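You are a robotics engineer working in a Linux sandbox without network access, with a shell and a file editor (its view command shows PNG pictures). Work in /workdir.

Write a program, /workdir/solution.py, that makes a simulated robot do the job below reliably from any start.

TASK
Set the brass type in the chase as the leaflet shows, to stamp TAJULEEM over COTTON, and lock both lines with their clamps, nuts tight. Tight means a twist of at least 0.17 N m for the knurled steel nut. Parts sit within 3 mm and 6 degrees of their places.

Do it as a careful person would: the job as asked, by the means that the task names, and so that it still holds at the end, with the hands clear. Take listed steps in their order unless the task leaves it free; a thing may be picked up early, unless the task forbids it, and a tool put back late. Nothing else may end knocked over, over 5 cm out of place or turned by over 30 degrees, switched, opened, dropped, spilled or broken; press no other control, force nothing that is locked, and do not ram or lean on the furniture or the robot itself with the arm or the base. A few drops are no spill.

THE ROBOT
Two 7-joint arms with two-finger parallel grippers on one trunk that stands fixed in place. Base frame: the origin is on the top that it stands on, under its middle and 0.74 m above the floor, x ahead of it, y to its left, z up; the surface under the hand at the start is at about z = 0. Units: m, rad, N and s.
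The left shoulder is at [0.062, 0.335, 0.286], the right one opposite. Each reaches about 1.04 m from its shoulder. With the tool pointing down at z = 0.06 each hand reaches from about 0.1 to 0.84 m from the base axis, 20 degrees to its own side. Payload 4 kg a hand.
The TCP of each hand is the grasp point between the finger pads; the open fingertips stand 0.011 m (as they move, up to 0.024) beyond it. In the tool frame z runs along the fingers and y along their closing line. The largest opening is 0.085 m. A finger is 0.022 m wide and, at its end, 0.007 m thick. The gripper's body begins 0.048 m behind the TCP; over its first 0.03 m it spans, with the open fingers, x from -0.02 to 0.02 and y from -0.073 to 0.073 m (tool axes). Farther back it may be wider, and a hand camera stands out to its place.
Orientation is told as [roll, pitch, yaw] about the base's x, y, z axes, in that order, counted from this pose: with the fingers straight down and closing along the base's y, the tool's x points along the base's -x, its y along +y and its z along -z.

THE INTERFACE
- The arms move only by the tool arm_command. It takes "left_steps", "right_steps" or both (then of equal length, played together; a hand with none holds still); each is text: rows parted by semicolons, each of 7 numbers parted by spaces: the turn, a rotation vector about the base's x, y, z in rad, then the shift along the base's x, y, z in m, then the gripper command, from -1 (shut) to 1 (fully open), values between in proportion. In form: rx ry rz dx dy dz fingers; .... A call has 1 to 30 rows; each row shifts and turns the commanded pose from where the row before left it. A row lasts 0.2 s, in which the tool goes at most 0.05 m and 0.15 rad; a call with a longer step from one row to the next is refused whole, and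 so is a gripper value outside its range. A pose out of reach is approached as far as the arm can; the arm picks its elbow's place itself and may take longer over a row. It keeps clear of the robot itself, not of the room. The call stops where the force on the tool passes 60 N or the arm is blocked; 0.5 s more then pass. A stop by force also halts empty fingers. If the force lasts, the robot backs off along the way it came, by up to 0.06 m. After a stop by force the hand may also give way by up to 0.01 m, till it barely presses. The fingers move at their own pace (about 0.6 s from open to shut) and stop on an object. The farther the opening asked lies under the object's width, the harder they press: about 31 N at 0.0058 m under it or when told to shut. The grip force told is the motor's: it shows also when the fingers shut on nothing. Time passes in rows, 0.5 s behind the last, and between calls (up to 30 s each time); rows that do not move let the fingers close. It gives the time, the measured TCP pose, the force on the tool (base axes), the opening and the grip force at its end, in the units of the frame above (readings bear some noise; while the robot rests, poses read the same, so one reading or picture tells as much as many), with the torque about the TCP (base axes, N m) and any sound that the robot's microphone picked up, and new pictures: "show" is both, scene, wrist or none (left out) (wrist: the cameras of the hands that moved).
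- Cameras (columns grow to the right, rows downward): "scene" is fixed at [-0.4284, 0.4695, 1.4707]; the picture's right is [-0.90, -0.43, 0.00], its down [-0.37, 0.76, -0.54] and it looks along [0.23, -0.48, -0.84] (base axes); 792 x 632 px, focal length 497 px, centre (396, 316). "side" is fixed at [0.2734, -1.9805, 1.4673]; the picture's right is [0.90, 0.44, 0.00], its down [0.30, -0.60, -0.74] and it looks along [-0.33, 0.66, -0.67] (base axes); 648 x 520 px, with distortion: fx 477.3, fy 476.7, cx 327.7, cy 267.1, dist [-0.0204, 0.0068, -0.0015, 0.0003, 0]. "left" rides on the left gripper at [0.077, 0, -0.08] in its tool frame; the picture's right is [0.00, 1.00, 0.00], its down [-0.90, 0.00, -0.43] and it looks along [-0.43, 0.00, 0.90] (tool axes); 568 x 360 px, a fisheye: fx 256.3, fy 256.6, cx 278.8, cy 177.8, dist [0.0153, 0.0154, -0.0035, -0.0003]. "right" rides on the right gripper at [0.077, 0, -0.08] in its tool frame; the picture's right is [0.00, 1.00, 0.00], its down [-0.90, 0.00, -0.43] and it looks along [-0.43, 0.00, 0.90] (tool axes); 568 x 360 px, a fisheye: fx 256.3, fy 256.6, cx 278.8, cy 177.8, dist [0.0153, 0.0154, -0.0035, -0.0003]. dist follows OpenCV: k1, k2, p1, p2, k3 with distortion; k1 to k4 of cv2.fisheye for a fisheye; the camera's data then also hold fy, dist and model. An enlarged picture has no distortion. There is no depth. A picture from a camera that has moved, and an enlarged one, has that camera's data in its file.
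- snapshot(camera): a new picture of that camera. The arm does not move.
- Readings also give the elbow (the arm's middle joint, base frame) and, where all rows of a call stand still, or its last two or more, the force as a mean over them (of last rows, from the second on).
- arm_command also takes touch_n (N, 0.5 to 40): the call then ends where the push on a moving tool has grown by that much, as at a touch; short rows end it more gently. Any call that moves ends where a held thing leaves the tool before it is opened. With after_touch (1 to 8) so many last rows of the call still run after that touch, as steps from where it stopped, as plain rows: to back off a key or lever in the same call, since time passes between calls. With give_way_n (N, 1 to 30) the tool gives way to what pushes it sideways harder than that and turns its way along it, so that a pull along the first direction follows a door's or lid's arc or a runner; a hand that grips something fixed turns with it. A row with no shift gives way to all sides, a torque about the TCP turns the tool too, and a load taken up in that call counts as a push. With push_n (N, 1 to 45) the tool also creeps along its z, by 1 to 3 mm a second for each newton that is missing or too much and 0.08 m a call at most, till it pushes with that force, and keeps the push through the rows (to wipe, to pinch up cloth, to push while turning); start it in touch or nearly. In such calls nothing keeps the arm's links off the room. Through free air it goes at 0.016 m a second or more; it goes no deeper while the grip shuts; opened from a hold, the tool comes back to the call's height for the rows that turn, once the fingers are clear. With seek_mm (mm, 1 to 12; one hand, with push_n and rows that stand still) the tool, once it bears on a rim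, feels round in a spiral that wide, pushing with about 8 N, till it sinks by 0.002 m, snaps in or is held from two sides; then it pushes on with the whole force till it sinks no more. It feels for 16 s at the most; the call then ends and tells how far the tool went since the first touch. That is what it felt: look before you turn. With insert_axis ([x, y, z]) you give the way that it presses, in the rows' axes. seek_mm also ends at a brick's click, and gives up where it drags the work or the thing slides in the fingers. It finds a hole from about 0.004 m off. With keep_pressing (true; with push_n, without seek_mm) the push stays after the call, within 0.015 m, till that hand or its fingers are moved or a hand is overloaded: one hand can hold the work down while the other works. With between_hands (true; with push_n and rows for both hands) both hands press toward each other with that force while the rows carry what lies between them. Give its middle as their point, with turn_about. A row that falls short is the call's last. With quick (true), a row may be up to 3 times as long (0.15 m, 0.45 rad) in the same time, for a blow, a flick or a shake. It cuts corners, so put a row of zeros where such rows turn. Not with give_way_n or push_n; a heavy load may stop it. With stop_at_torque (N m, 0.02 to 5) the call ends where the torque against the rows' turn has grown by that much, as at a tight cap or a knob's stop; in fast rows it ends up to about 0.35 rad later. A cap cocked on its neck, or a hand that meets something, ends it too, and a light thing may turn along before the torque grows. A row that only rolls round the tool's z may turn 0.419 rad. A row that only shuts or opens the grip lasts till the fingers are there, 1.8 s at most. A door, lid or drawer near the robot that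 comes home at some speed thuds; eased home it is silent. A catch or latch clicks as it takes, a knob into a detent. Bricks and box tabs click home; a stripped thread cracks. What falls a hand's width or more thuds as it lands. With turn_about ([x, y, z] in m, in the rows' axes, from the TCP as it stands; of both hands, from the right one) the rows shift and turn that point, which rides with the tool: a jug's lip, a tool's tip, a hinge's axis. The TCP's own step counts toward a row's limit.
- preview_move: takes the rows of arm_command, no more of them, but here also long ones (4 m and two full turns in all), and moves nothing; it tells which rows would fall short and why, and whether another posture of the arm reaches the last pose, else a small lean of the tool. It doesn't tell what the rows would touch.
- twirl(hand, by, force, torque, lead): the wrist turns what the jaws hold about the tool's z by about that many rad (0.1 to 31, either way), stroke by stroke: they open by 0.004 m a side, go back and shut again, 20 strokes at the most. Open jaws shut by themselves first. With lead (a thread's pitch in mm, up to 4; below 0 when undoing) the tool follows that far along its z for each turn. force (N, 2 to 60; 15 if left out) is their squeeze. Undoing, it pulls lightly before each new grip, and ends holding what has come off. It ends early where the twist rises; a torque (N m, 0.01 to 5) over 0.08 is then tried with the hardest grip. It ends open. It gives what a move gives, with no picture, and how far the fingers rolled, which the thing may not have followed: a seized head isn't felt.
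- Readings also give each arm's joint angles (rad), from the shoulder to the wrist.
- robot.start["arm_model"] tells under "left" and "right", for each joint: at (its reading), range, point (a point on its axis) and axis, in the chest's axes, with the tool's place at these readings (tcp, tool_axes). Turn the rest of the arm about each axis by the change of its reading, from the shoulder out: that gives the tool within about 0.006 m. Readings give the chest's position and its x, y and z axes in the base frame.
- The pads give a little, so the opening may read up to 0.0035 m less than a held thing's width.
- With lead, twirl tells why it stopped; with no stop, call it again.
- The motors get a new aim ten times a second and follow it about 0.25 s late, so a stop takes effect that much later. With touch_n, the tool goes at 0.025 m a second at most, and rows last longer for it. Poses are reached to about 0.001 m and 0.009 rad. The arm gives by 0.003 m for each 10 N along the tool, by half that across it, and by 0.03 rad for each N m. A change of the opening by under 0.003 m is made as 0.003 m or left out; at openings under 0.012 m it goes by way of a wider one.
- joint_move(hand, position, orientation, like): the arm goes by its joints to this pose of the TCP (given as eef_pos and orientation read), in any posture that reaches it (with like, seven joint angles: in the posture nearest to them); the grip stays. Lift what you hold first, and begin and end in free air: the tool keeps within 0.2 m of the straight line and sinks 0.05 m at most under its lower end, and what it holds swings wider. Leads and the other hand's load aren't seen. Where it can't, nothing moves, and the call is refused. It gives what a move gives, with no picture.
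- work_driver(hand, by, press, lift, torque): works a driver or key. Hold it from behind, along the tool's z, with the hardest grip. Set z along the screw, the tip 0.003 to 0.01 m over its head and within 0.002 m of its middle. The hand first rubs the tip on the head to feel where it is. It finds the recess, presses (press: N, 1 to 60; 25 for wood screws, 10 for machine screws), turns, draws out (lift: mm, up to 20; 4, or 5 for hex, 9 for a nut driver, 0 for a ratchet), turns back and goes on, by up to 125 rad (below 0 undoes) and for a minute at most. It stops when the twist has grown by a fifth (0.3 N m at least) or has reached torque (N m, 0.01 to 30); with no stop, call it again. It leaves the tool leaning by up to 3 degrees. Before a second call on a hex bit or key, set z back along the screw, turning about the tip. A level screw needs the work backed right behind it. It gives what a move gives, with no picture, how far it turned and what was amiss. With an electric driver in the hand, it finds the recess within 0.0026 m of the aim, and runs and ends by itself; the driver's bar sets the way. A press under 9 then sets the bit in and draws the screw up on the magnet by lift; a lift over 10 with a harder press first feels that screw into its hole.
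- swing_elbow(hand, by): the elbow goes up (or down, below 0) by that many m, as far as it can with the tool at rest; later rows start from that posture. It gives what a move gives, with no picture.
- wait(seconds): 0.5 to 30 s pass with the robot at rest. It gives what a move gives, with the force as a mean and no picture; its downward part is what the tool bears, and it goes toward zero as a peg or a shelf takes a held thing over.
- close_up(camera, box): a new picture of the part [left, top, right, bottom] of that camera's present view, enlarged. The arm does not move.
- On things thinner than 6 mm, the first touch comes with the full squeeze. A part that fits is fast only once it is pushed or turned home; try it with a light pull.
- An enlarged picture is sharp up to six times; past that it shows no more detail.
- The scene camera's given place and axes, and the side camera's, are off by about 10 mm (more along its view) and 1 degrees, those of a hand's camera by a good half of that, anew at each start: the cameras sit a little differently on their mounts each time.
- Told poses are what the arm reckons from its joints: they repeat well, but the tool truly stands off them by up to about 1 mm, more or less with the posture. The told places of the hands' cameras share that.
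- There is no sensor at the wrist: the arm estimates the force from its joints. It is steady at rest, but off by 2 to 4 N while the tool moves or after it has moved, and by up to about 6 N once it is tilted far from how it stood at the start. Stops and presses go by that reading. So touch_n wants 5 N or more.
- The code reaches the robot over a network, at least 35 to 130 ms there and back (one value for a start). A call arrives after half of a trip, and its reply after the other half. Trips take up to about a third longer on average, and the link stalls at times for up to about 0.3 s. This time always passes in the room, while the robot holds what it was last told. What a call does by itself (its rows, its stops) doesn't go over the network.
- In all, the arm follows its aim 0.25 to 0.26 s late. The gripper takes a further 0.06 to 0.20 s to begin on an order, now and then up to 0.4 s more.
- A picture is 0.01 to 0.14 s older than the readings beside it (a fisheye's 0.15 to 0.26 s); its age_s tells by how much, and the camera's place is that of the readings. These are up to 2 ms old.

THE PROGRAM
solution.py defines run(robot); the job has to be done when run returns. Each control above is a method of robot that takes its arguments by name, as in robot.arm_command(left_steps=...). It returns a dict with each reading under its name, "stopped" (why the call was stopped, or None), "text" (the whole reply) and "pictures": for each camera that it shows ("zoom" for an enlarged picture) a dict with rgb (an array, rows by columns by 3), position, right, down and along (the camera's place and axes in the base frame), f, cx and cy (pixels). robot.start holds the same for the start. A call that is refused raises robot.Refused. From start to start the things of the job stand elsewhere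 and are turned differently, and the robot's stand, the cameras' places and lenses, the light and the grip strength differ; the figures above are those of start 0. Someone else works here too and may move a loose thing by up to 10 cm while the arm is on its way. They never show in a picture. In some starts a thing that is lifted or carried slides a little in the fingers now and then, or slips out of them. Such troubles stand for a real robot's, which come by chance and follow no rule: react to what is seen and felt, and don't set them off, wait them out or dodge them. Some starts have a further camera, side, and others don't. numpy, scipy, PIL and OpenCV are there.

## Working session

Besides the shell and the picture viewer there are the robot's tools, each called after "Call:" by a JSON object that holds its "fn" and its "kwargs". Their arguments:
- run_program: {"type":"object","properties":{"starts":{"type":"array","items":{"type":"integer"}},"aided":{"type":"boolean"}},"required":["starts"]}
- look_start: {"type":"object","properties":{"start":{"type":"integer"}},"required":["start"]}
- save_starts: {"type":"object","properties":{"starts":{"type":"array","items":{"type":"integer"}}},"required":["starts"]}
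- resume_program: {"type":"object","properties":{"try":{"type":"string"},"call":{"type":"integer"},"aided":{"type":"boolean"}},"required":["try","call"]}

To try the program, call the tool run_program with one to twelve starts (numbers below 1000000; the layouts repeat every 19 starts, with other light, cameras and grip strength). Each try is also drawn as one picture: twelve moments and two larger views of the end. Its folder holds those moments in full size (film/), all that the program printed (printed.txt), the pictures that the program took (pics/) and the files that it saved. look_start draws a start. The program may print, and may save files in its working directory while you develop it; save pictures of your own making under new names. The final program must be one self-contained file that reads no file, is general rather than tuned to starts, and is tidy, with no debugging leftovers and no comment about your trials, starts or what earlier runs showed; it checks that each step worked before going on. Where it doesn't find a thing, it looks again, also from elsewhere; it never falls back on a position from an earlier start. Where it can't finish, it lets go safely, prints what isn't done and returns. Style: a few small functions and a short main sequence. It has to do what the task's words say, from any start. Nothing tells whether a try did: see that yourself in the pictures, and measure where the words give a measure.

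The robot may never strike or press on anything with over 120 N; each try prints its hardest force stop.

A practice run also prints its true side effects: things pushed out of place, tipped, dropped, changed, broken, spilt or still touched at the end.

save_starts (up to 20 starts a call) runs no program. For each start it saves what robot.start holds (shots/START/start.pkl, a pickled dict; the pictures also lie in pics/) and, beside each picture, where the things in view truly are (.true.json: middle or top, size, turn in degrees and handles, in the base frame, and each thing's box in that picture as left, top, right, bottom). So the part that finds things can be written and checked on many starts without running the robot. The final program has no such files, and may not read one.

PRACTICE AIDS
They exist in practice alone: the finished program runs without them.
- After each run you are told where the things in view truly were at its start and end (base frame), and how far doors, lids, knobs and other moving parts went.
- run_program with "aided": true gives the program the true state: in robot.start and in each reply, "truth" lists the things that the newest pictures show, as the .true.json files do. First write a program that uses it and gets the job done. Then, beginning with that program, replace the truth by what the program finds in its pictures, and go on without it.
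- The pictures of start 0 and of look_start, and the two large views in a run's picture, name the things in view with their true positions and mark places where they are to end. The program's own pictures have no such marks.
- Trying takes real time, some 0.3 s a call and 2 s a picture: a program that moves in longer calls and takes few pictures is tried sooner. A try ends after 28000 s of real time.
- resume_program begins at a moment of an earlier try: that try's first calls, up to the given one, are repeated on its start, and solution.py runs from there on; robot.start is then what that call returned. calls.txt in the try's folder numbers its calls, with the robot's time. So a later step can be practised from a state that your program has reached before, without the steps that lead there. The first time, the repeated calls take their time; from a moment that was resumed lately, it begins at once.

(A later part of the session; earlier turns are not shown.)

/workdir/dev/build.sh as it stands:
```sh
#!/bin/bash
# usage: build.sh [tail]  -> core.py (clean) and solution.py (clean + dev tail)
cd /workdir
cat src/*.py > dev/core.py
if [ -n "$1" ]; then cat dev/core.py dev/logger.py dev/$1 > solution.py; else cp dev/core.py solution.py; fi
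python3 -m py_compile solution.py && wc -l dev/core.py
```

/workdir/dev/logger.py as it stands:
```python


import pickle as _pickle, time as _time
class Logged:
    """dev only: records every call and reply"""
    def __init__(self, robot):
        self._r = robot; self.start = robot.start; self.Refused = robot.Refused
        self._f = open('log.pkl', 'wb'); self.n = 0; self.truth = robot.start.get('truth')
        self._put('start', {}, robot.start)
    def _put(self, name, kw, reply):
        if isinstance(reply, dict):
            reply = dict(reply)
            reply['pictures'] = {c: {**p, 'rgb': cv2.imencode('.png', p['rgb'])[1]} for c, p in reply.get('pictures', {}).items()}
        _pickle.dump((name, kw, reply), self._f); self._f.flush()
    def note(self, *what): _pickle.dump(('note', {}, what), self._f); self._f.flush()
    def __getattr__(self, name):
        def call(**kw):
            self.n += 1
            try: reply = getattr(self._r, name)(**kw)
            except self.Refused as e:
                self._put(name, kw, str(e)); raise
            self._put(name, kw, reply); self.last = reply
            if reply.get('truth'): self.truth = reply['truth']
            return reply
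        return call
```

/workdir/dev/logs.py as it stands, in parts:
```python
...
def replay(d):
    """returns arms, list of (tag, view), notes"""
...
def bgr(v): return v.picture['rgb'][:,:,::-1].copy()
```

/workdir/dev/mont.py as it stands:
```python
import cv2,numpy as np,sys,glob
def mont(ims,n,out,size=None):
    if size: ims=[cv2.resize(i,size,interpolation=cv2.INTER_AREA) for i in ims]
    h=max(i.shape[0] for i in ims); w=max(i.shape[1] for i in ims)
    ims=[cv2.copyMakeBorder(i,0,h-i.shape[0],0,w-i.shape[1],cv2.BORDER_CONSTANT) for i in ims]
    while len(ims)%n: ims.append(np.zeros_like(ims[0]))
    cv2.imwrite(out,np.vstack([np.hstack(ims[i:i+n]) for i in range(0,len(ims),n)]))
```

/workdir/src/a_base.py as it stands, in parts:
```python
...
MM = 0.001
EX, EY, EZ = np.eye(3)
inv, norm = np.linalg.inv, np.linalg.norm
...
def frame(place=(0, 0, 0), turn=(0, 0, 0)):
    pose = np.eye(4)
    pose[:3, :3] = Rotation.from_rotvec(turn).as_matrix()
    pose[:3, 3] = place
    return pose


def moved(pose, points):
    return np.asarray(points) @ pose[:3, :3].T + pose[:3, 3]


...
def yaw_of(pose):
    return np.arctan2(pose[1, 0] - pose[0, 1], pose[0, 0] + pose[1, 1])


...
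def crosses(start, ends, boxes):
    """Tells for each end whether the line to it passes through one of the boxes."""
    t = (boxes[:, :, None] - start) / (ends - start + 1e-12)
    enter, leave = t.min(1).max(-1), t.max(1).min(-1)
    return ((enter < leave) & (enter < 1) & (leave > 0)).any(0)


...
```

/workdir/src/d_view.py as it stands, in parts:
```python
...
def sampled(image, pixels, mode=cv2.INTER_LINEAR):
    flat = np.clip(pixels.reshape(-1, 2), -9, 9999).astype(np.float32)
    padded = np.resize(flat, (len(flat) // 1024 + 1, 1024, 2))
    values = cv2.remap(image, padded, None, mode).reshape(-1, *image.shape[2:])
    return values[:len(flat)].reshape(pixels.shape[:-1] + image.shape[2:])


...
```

View /workdir/m1.png

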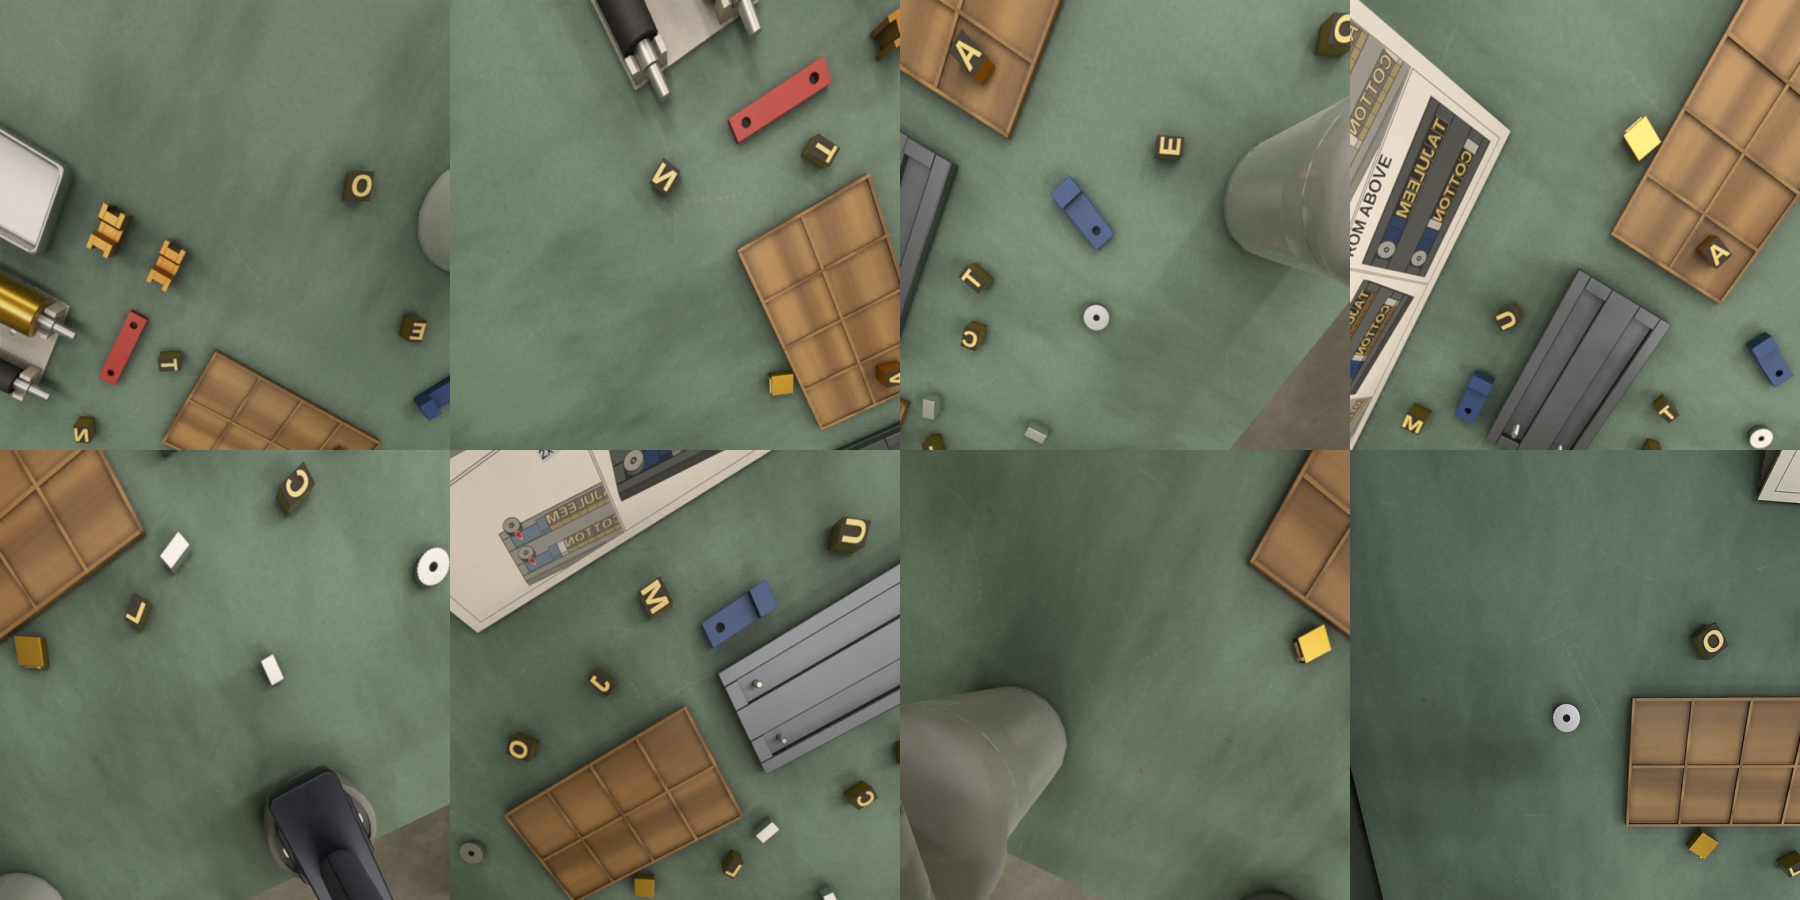

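View /workdir/m2.png

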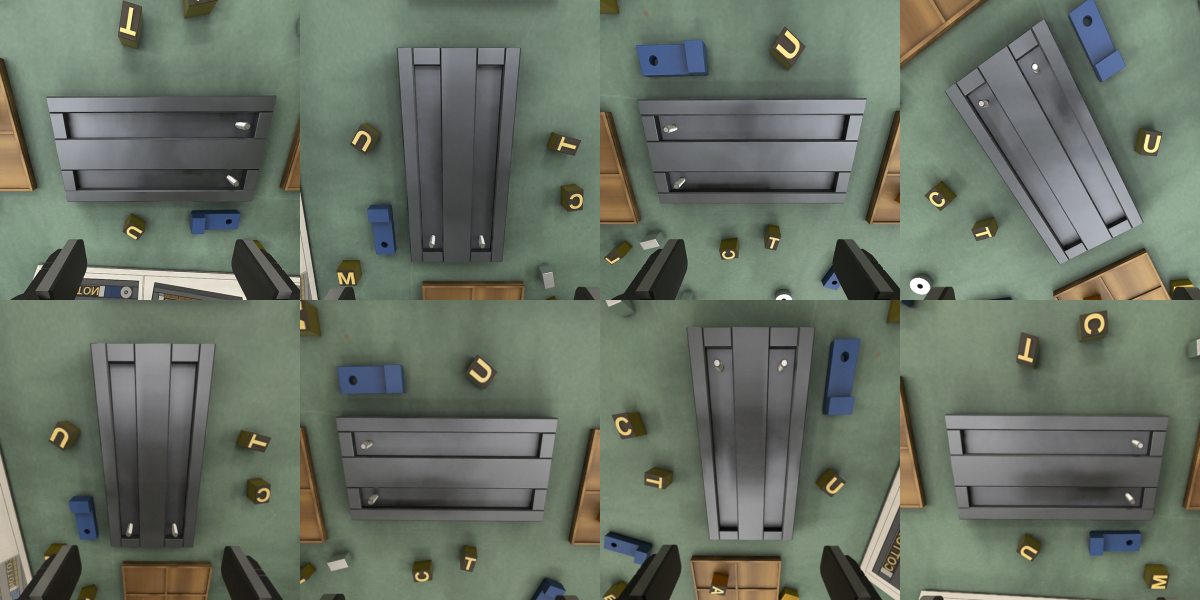

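```bash
cd /workdir; cat > src/b_shapes.py <<'E'


# ---------------------------------------------------------------- shapes

class Shape:
    """A thing's solid blocks and the edges that show on it, given in mm."""

    def __init__(self, blocks, lines, step=1.5):
        self.blocks = np.array(blocks, float) * MM
        self.low, self.high = self.blocks[:, 0].min(0), self.blocks[:, 1].max(0)
        self.middle, self.size = (self.low + self.high) / 2, self.high - self.low
        points, tangents = [], []
        for a, b in np.array([pair for line in lines for pair in zip(line, line[1:])], float):
            count = max(int(norm(b - a) / step), 1)
            points += [a + (b - a) * (i + 0.5) / count for i in range(count)]
            tangents += [(b - a) / norm(b - a)] * count
        self.points, self.tangents = np.array(points) * MM, np.array(tangents)


def loop(corners, z):
    return [(x, y, z) for x, y in [*corners, corners[0]]]


def circle(x, y, z, radius, count=24):
    return loop([(x + radius * np.cos(a), y + radius * np.sin(a)) for a in np.arange(count) * 2 * np.pi / count], z)


def block_lines(low, high):
    corners = [(low[0], low[1]), (high[0], low[1]), (high[0], high[1]), (low[0], high[1])]
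    return [loop(corners, low[2]), loop(corners, high[2])] + [[(*c, low[2]), (*c, high[2])] for c in corners]
E
cat > src/e_fit.py <<'E'


# ---------------------------------------------------------------- fitting shapes to pictures

def showing(view, pose, shape, covers=()):
    """Which of a shape's edge points the view can see."""
    eye, points = view.pose[:3, 3], moved(pose, shape.points)
    size = view.image.shape[1::-1]
    seen = (np.abs(view.pixels(points) - np.divide(size, 2)) < np.divide(size, 2) - 8).all(1)
    inner = shape.blocks + np.array([[1], [-1]]) * 0.15 * MM
    for place, blocks in [(pose, inner), (view.tool, view.fingers), *covers]:
        seen &= ~crosses(moved(inv(place), eye), moved(inv(place), points), blocks)
    return seen


def edge_marks(view, pose, shape, blur, covers=()):
    """For each visible edge point, the nearest edge in the picture and how distinct it is."""
    seen = showing(view, pose, shape, covers)
    points = moved(pose, shape.points[seen])
    pixels = view.pixels(points)
    along = view.pixels(points + MM * shape.tangents[seen] @ pose[:3, :3].T) - pixels
    along /= norm(along, axis=1, keepdims=True) + 1e-9
    across = along[:, ::-1] * [1, -1]
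    scale = view.picture['f'] / moved(inv(view.pose), points)[:, 2]
    width = np.maximum(blur * scale, 1.0)
    steps = np.linspace(-2.5, 2.5, 17)
    line = pixels[:, None] + across[:, None] * (width[:, None] * steps)[..., None]
    profile = sum(sampled(view.image, line + along[:, None] * k) for k in (-1.5, 0, 1.5)) / 3
    steps = (steps[1:] + steps[:-1]) / 2
    energy = (np.diff(profile, axis=1) ** 2).sum(-1) * np.exp(-steps ** 2 / 2)
    total = energy.sum(1) + 1e-9
    target = pixels + across * (width * (energy @ steps) / total)[:, None]
    return shape.points[seen], across / scale[:, None], target, total / (total + 0.002)


def align(shape, views, placed, spread, blurs, covers=()):
    """Finds the numbers x for which the shape's edges meet those in the views.

    placed(x, view) gives the shape's pose as that view reckons it; spread is the size that x may have.
    """
    x = np.zeros(len(spread))
    for blur in np.multiply(blurs, MM):
        marks = [edge_marks(view, placed(x, view), shape, blur, covers) for view in views]

        def misses(y):
            return np.concatenate([((view.pixels(moved(placed(y, view), points)) - target) * across).sum(1) / blur
                                   for view, (points, across, target, _) in zip(views, marks)])

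        trust = np.concatenate([mark[3] for mark in marks])
        miss = misses(x)
        slope = np.array([misses(x + 1e-3 * step) - miss for step in np.diag(spread)]).T / 1e-3
        step = np.zeros(len(x))
        for _ in range(4):
            weighed = slope.T * trust / (1 + (2 * (miss + slope @ step)) ** 2)
            step = -np.linalg.solve(weighed @ slope + np.eye(len(x)), weighed @ miss + x / spread)
        x = x + step * spread
    return x
E
dev/build.sh; cat > dev/t3.py <<'E'
import sys; sys.path.insert(0,'dev')
from logs import *
def chase_shape(L=99.5,W=50.5,H=17.5,C=26,G=10.8,ch=1.2,E=87.5,F=8,HE=16.3,SX=-74.5,SZ=29.5,SR=2.2):
    blocks=[[[-L,-W,0],[L,W,F]]]; lines=[]
    for y0,y1 in ((-W,-C-G),(G-C,C-G),(C+G,W)):
        blocks.append([[-L,y0,0],[L,y1,H-ch]])
        lines+=[loop([(-L,y0+ch),(L,y0+ch),(L,y1-ch),(-L,y1-ch)],H)]+[[(-L,y,z),(L,y,z)] for y in (y0,y1) for z in (H-ch,F)]
    for y in (-C,C):
        for x0,x1 in ((-L,-E),(E,L)):
            blocks.append([[x0,y-G,0],[x1,y+G,HE]]); lines+=[[(x,y-G,z),(x,y+G,z)] for x in (x0,x1) for z in (HE,F)]
        lines.append(circle(SX,y,SZ,SR,8))
    lines.append(loop([(-L,-W),(L,-W),(L,W),(-L,W)],0))
    return Shape(blocks,lines,4)
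def draw(v,pose,shape,k=2,covers=()):
    im=cv2.resize(bgr(v),None,fx=k,fy=k,interpolation=cv2.INTER_CUBIC)
    for p in v.pixels(moved(pose,shape.points[showing(v,pose,shape,covers)])): cv2.circle(im,tuple(int(round(c*16)) for c in (p+.5)*k-.5),10,(0,0,255),-1,cv2.LINE_AA,4)
    return im
def calibrate(arm,views,pose,shape):
    def placed(x,view): return view.pose@frame(x[:3],x[3:6])@inv(view.pose)@pose@frame([x[6],x[7],0],x[8]*EZ)
    x=align(shape,views,placed,[.005]*3+[.01]*3+[.01,.01,.05],[8,8,6,6,4,4,3,3,2,2,1.5,1,1,.6,.6,.4,.4,.3,.3])
    arm.camera_fix=arm.camera_fix@inv(frame(x[:3],x[3:6]))
    return pose@frame([x[6],x[7],0],x[8]*EZ),x
if __name__=='__main__':
  S=chase_shape(); ims=[]
  for d in sys.argv[1:]:
    arms,V,n=replay(d)
    for h,a in arms.items():
        vs=[v for t,v in V if t=='calib' and v.arm is a]
        pose,x=calibrate(a,vs,n[0][1],S)
        print(d,h,(x[:3]*1000).round(1),np.degrees(x[3:6]).round(2),(pose[:2,3]*1000).round(2),np.degrees(yaw_of(pose)).round(2))
        for v in vs:
            y=align(S,[v],lambda x,v:pose@frame(x[:3],x[3]*EZ),[.003]*3+[.02],[1,1,.6,.4,.3,.3]); print('    ',(y[:3]*1000).round(2),np.degrees(y[3]).round(2),end='')
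        print(); ims.append(draw(vs[0],pose,S,3)[350:1350])
  mont(ims[:2],1,'m1.png')
E
python3 dev/t3.py runs/005_start{3,1,7}
```

```text
329 dev/core.py
runs/005_start3 left [ 3.9 -2.6  0.5] [ 0.21  0.45 -0.08] [ 355.24 -119.94] -90.16
     [ 0.24 -0.25  0.81] 0.11     [-0.61  0.14 -0.67] 0.02     [ 0.05 -0.14  0.11] -0.04     [ 0.12  0.07 -0.87] -0.04
runs/005_start3 right [-1.2 -1.2  5.5] [-0.33  0.17  0.57] [ 355.44 -119.26] -89.8
     [-0.21  0.16  0.75] 0.07     [ 0.03 -0.13 -0.41] 0.04     [0.1  0.14 0.69] -0.1     [ 0.04 -0.   -0.21] -0.05
runs/005_start1 left [-2.9 -1.6  3.7] [ 0.14 -0.39  0.13] [367.8    5.09] 0.88
     [0.38 0.14 0.49] 0.05     [-0.14 -0.04 -0.18] -0.04     [0.22 0.15 0.45] -0.04     [-0.16 -0.17 -0.41] -0.02
runs/005_start1 right [  0.4  -1.4 -13.6] [ 0.02  0.34 -0.67] [368.82   5.25] -0.92
     [ 0.4  -0.17  0.47] 0.12     [-0.09  0.06 -0.24] -0.02     [ 0.   -0.01  0.45] -0.03     [-0.01  0.07 -0.69] -0.01
runs/005_start7 left [-2.8 -0.6 12.7] [-0.38 -0.38 -0.24] [355.26 380.31] -90.02
     [0.18 0.05 0.25] 0.08     [-0.25 -0.03  0.1 ] -0.04     [0.3  0.05 0.29] -0.0     [-0.19  0.02 -0.6 ] -0.02
runs/005_start7 right [-2.9 -0.1  8.9] [ 0.1  -0.81  0.49] [354.35 381.43] -89.92
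     [-0.33  0.   -1.66] 0.04     [-0.11  0.    0.09] 0.02     [ 0.18 -0.06  0.51] -0.02     [0.06 0.01 0.04] -0.03
```

View /workdir/m1.png

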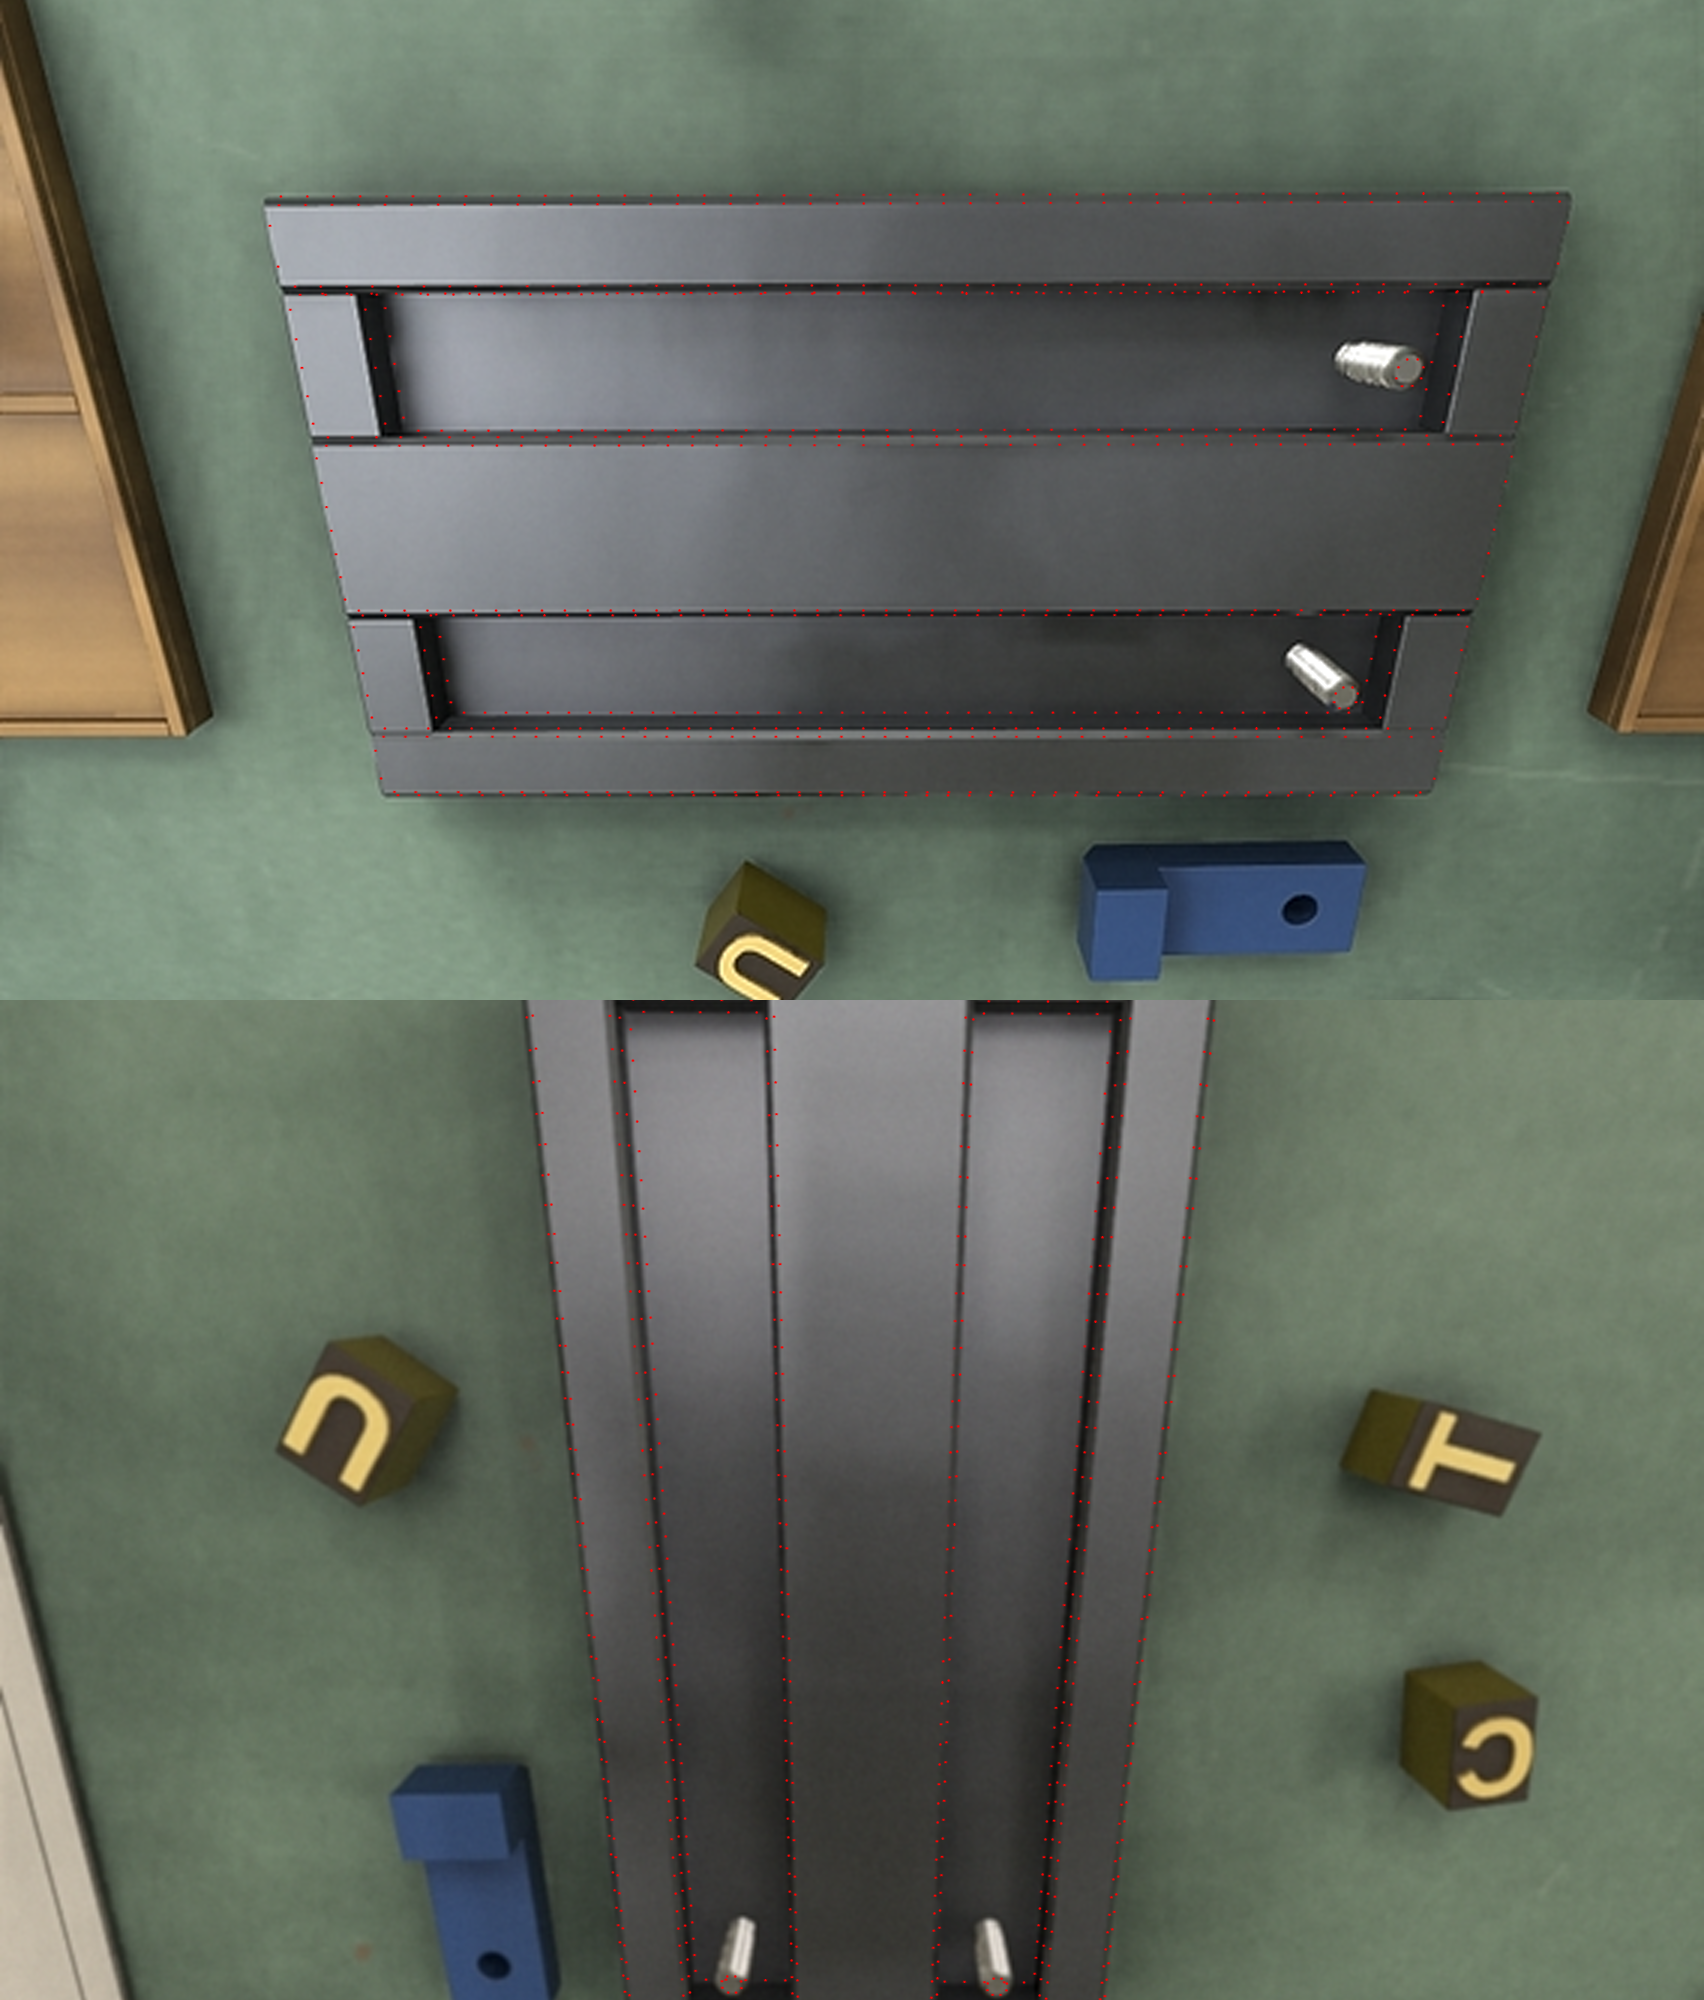

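```bash
cd /workdir; cat > dev/t4.py <<'E'
import sys; sys.path.insert(0,'dev')
from logs import *
ims=[]
for d in sys.argv[1:]:
    arms,V,n=replay(d)
    for h,a in arms.items():
        vs=[v for t,v in V if t in('survey',) and v.arm is a]
        im=np.zeros((520,400,3),'u1')
        for v in vs:
            x=((v.red+.7)*200).astype(int).clip(0,399); y=((v.blue+2.3)*150).astype(int).clip(0,519)
            im[y,x]=bgr(v)
        for r in np.arange(-.5,1.3,.5): cv2.line(im,(int((r+.7)*200),0),(int((r+.7)*200),519),(90,90,90)); cv2.putText(im,f'{r:.1f}',(int((r+.7)*200),12),0,.4,(255,255,255))
        for b in np.arange(-2,1.1,.5): cv2.line(im,(0,int((b+2.3)*150)),(399,int((b+2.3)*150)),(90,90,90)); cv2.putText(im,f'{b:.1f}',(0,int((b+2.3)*150)),0,.4,(255,255,255))
        ims.append(im)
mont(ims,3,'m1.png')
E
python3 dev/t4.py runs/005_start{3,1,7}
```

```text
(no output)
```

View /workdir/m1.png

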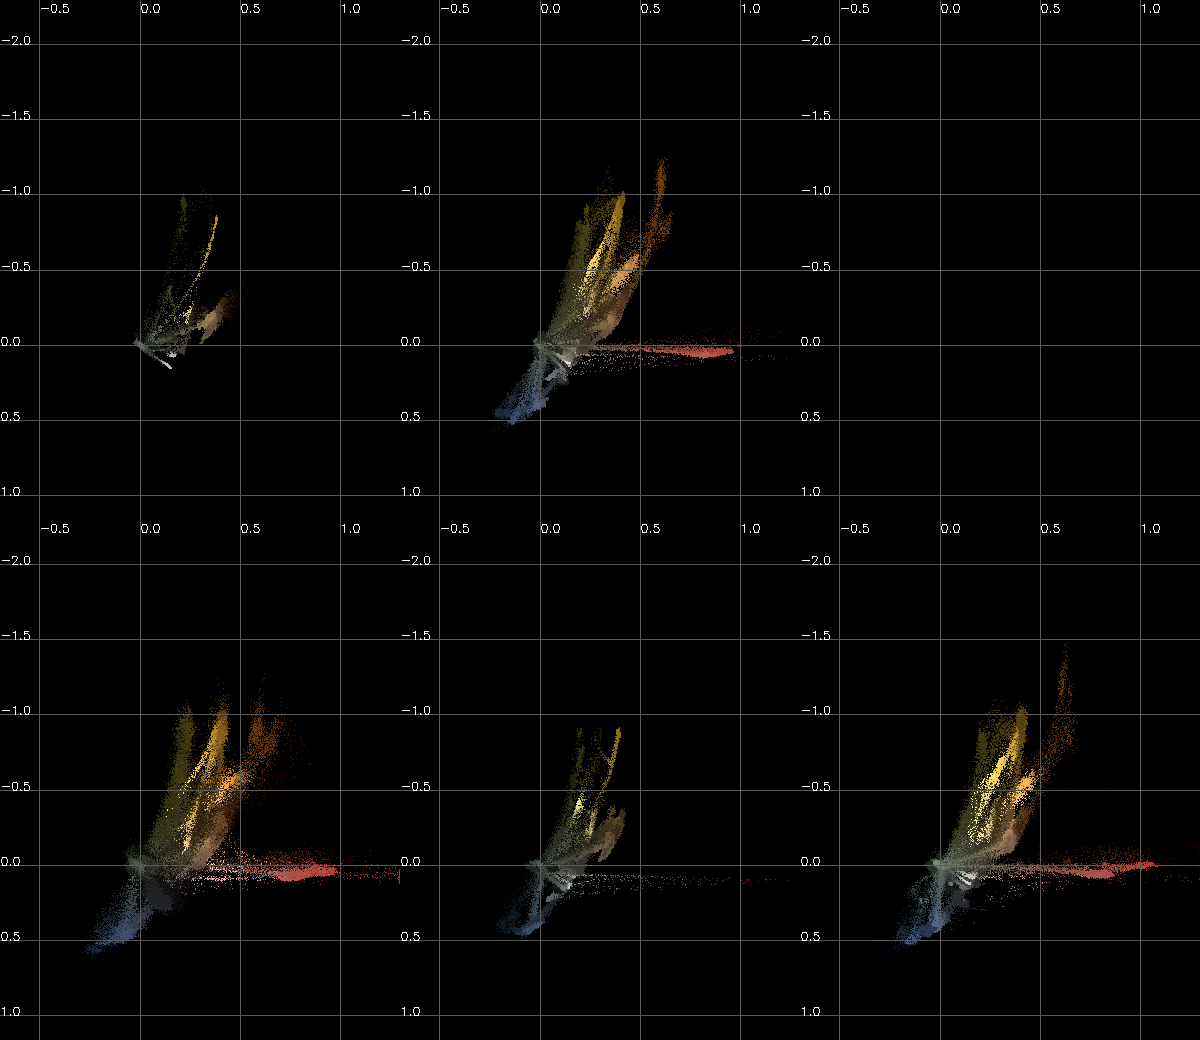

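```bash
cd /workdir; cat > dev/t5.py <<'E'
import sys; sys.path.insert(0,'dev')
from logs import *
from t3 import *
def rays(v,px):
    p=v.picture; K=np.array([[p['f'],0,p['cx']],[0,p['fy'],p['cy']],[0,0,1]])
    u=cv2.fisheye.undistortPoints(px[None].astype('f8'),K,np.array(p['dist']))[0]
    r=np.c_[u,np.ones(len(u))]@v.pose[:3,:3].T; return r/norm(r,axis=1,keepdims=True)
S=chase_shape(); ims=[]
for d in sys.argv[1:]:
    arms,V,n=replay(d)
    for h,a in arms.items(): pose,x=calibrate(a,[v for t,v in V if t=='calib' and v.arm is a],n[0][1],S)
    vs=[v for t,v in V if t in('wide','start')]; ims+=[bgr(v) for v in vs]
    sift=cv2.SIFT_create(); F=[sift.detectAndCompute(cv2.resize(bgr(v),None,fx=2,fy=2),None) for v in vs]; pts=[]
    for i,j in itertools.combinations(range(len(vs)),2):
        if norm(vs[i].pose[:3,3]-vs[j].pose[:3,3])<.1: continue
        m=[a for a,b in cv2.BFMatcher().knnMatch(F[i][1],F[j][1],k=2) if a.distance<.8*b.distance]
        if not m: continue
        A=rays(vs[i],np.array([F[i][0][k.queryIdx].pt for k in m])/2); B=rays(vs[j],np.array([F[j][0][k.trainIdx].pt for k in m])/2)
        for a,b in zip(A,B):
            t,*_=np.linalg.lstsq(np.c_[a,-b],vs[j].pose[:3,3]-vs[i].pose[:3,3],rcond=None)
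            p,q=vs[i].pose[:3,3]+t[0]*a,vs[j].pose[:3,3]+t[1]*b
            if norm(p-q)<.003 and t.min()>.15 and a@b<.98: pts.append(moved(inv(pose),p))
    P=np.array(pts); P=P[(P[:,2]>.02)&(P[:,1]>.1)&(abs(P[:,0])<.3)&(P[:,1]<.5)]
    for _ in range(5):
        c=np.linalg.lstsq(np.c_[P[:,:2],np.ones(len(P))],P[:,2],rcond=None)[0]; r=np.c_[P[:,:2],np.ones(len(P))]@c-P[:,2]; P=P[abs(r)<max(2*r.std(),.004)]
    print(d,len(P),c.round(3),'foot y',-c[2]/c[1],P.min(0).round(3),P.max(0).round(3))
mont(ims[:12],3,'m1.png')
E
python3 dev/t5.py runs/005_start{1,3,7}
```

```text
runs/005_start1 25 [-0.189  1.441 -0.12 ] foot y 0.08302343430181595 [-0.049  0.121  0.026] [0.265 0.246 0.225]
runs/005_start3 134 [ 0.126  1.768 -0.278] foot y 0.15718195820940334 [-0.254  0.161  0.021] [0.155 0.286 0.234]
runs/005_start7 158 [ 0.059  1.74  -0.267] foot y 0.1534954989541629 [-0.165  0.159  0.021] [0.255 0.282 0.237]
```

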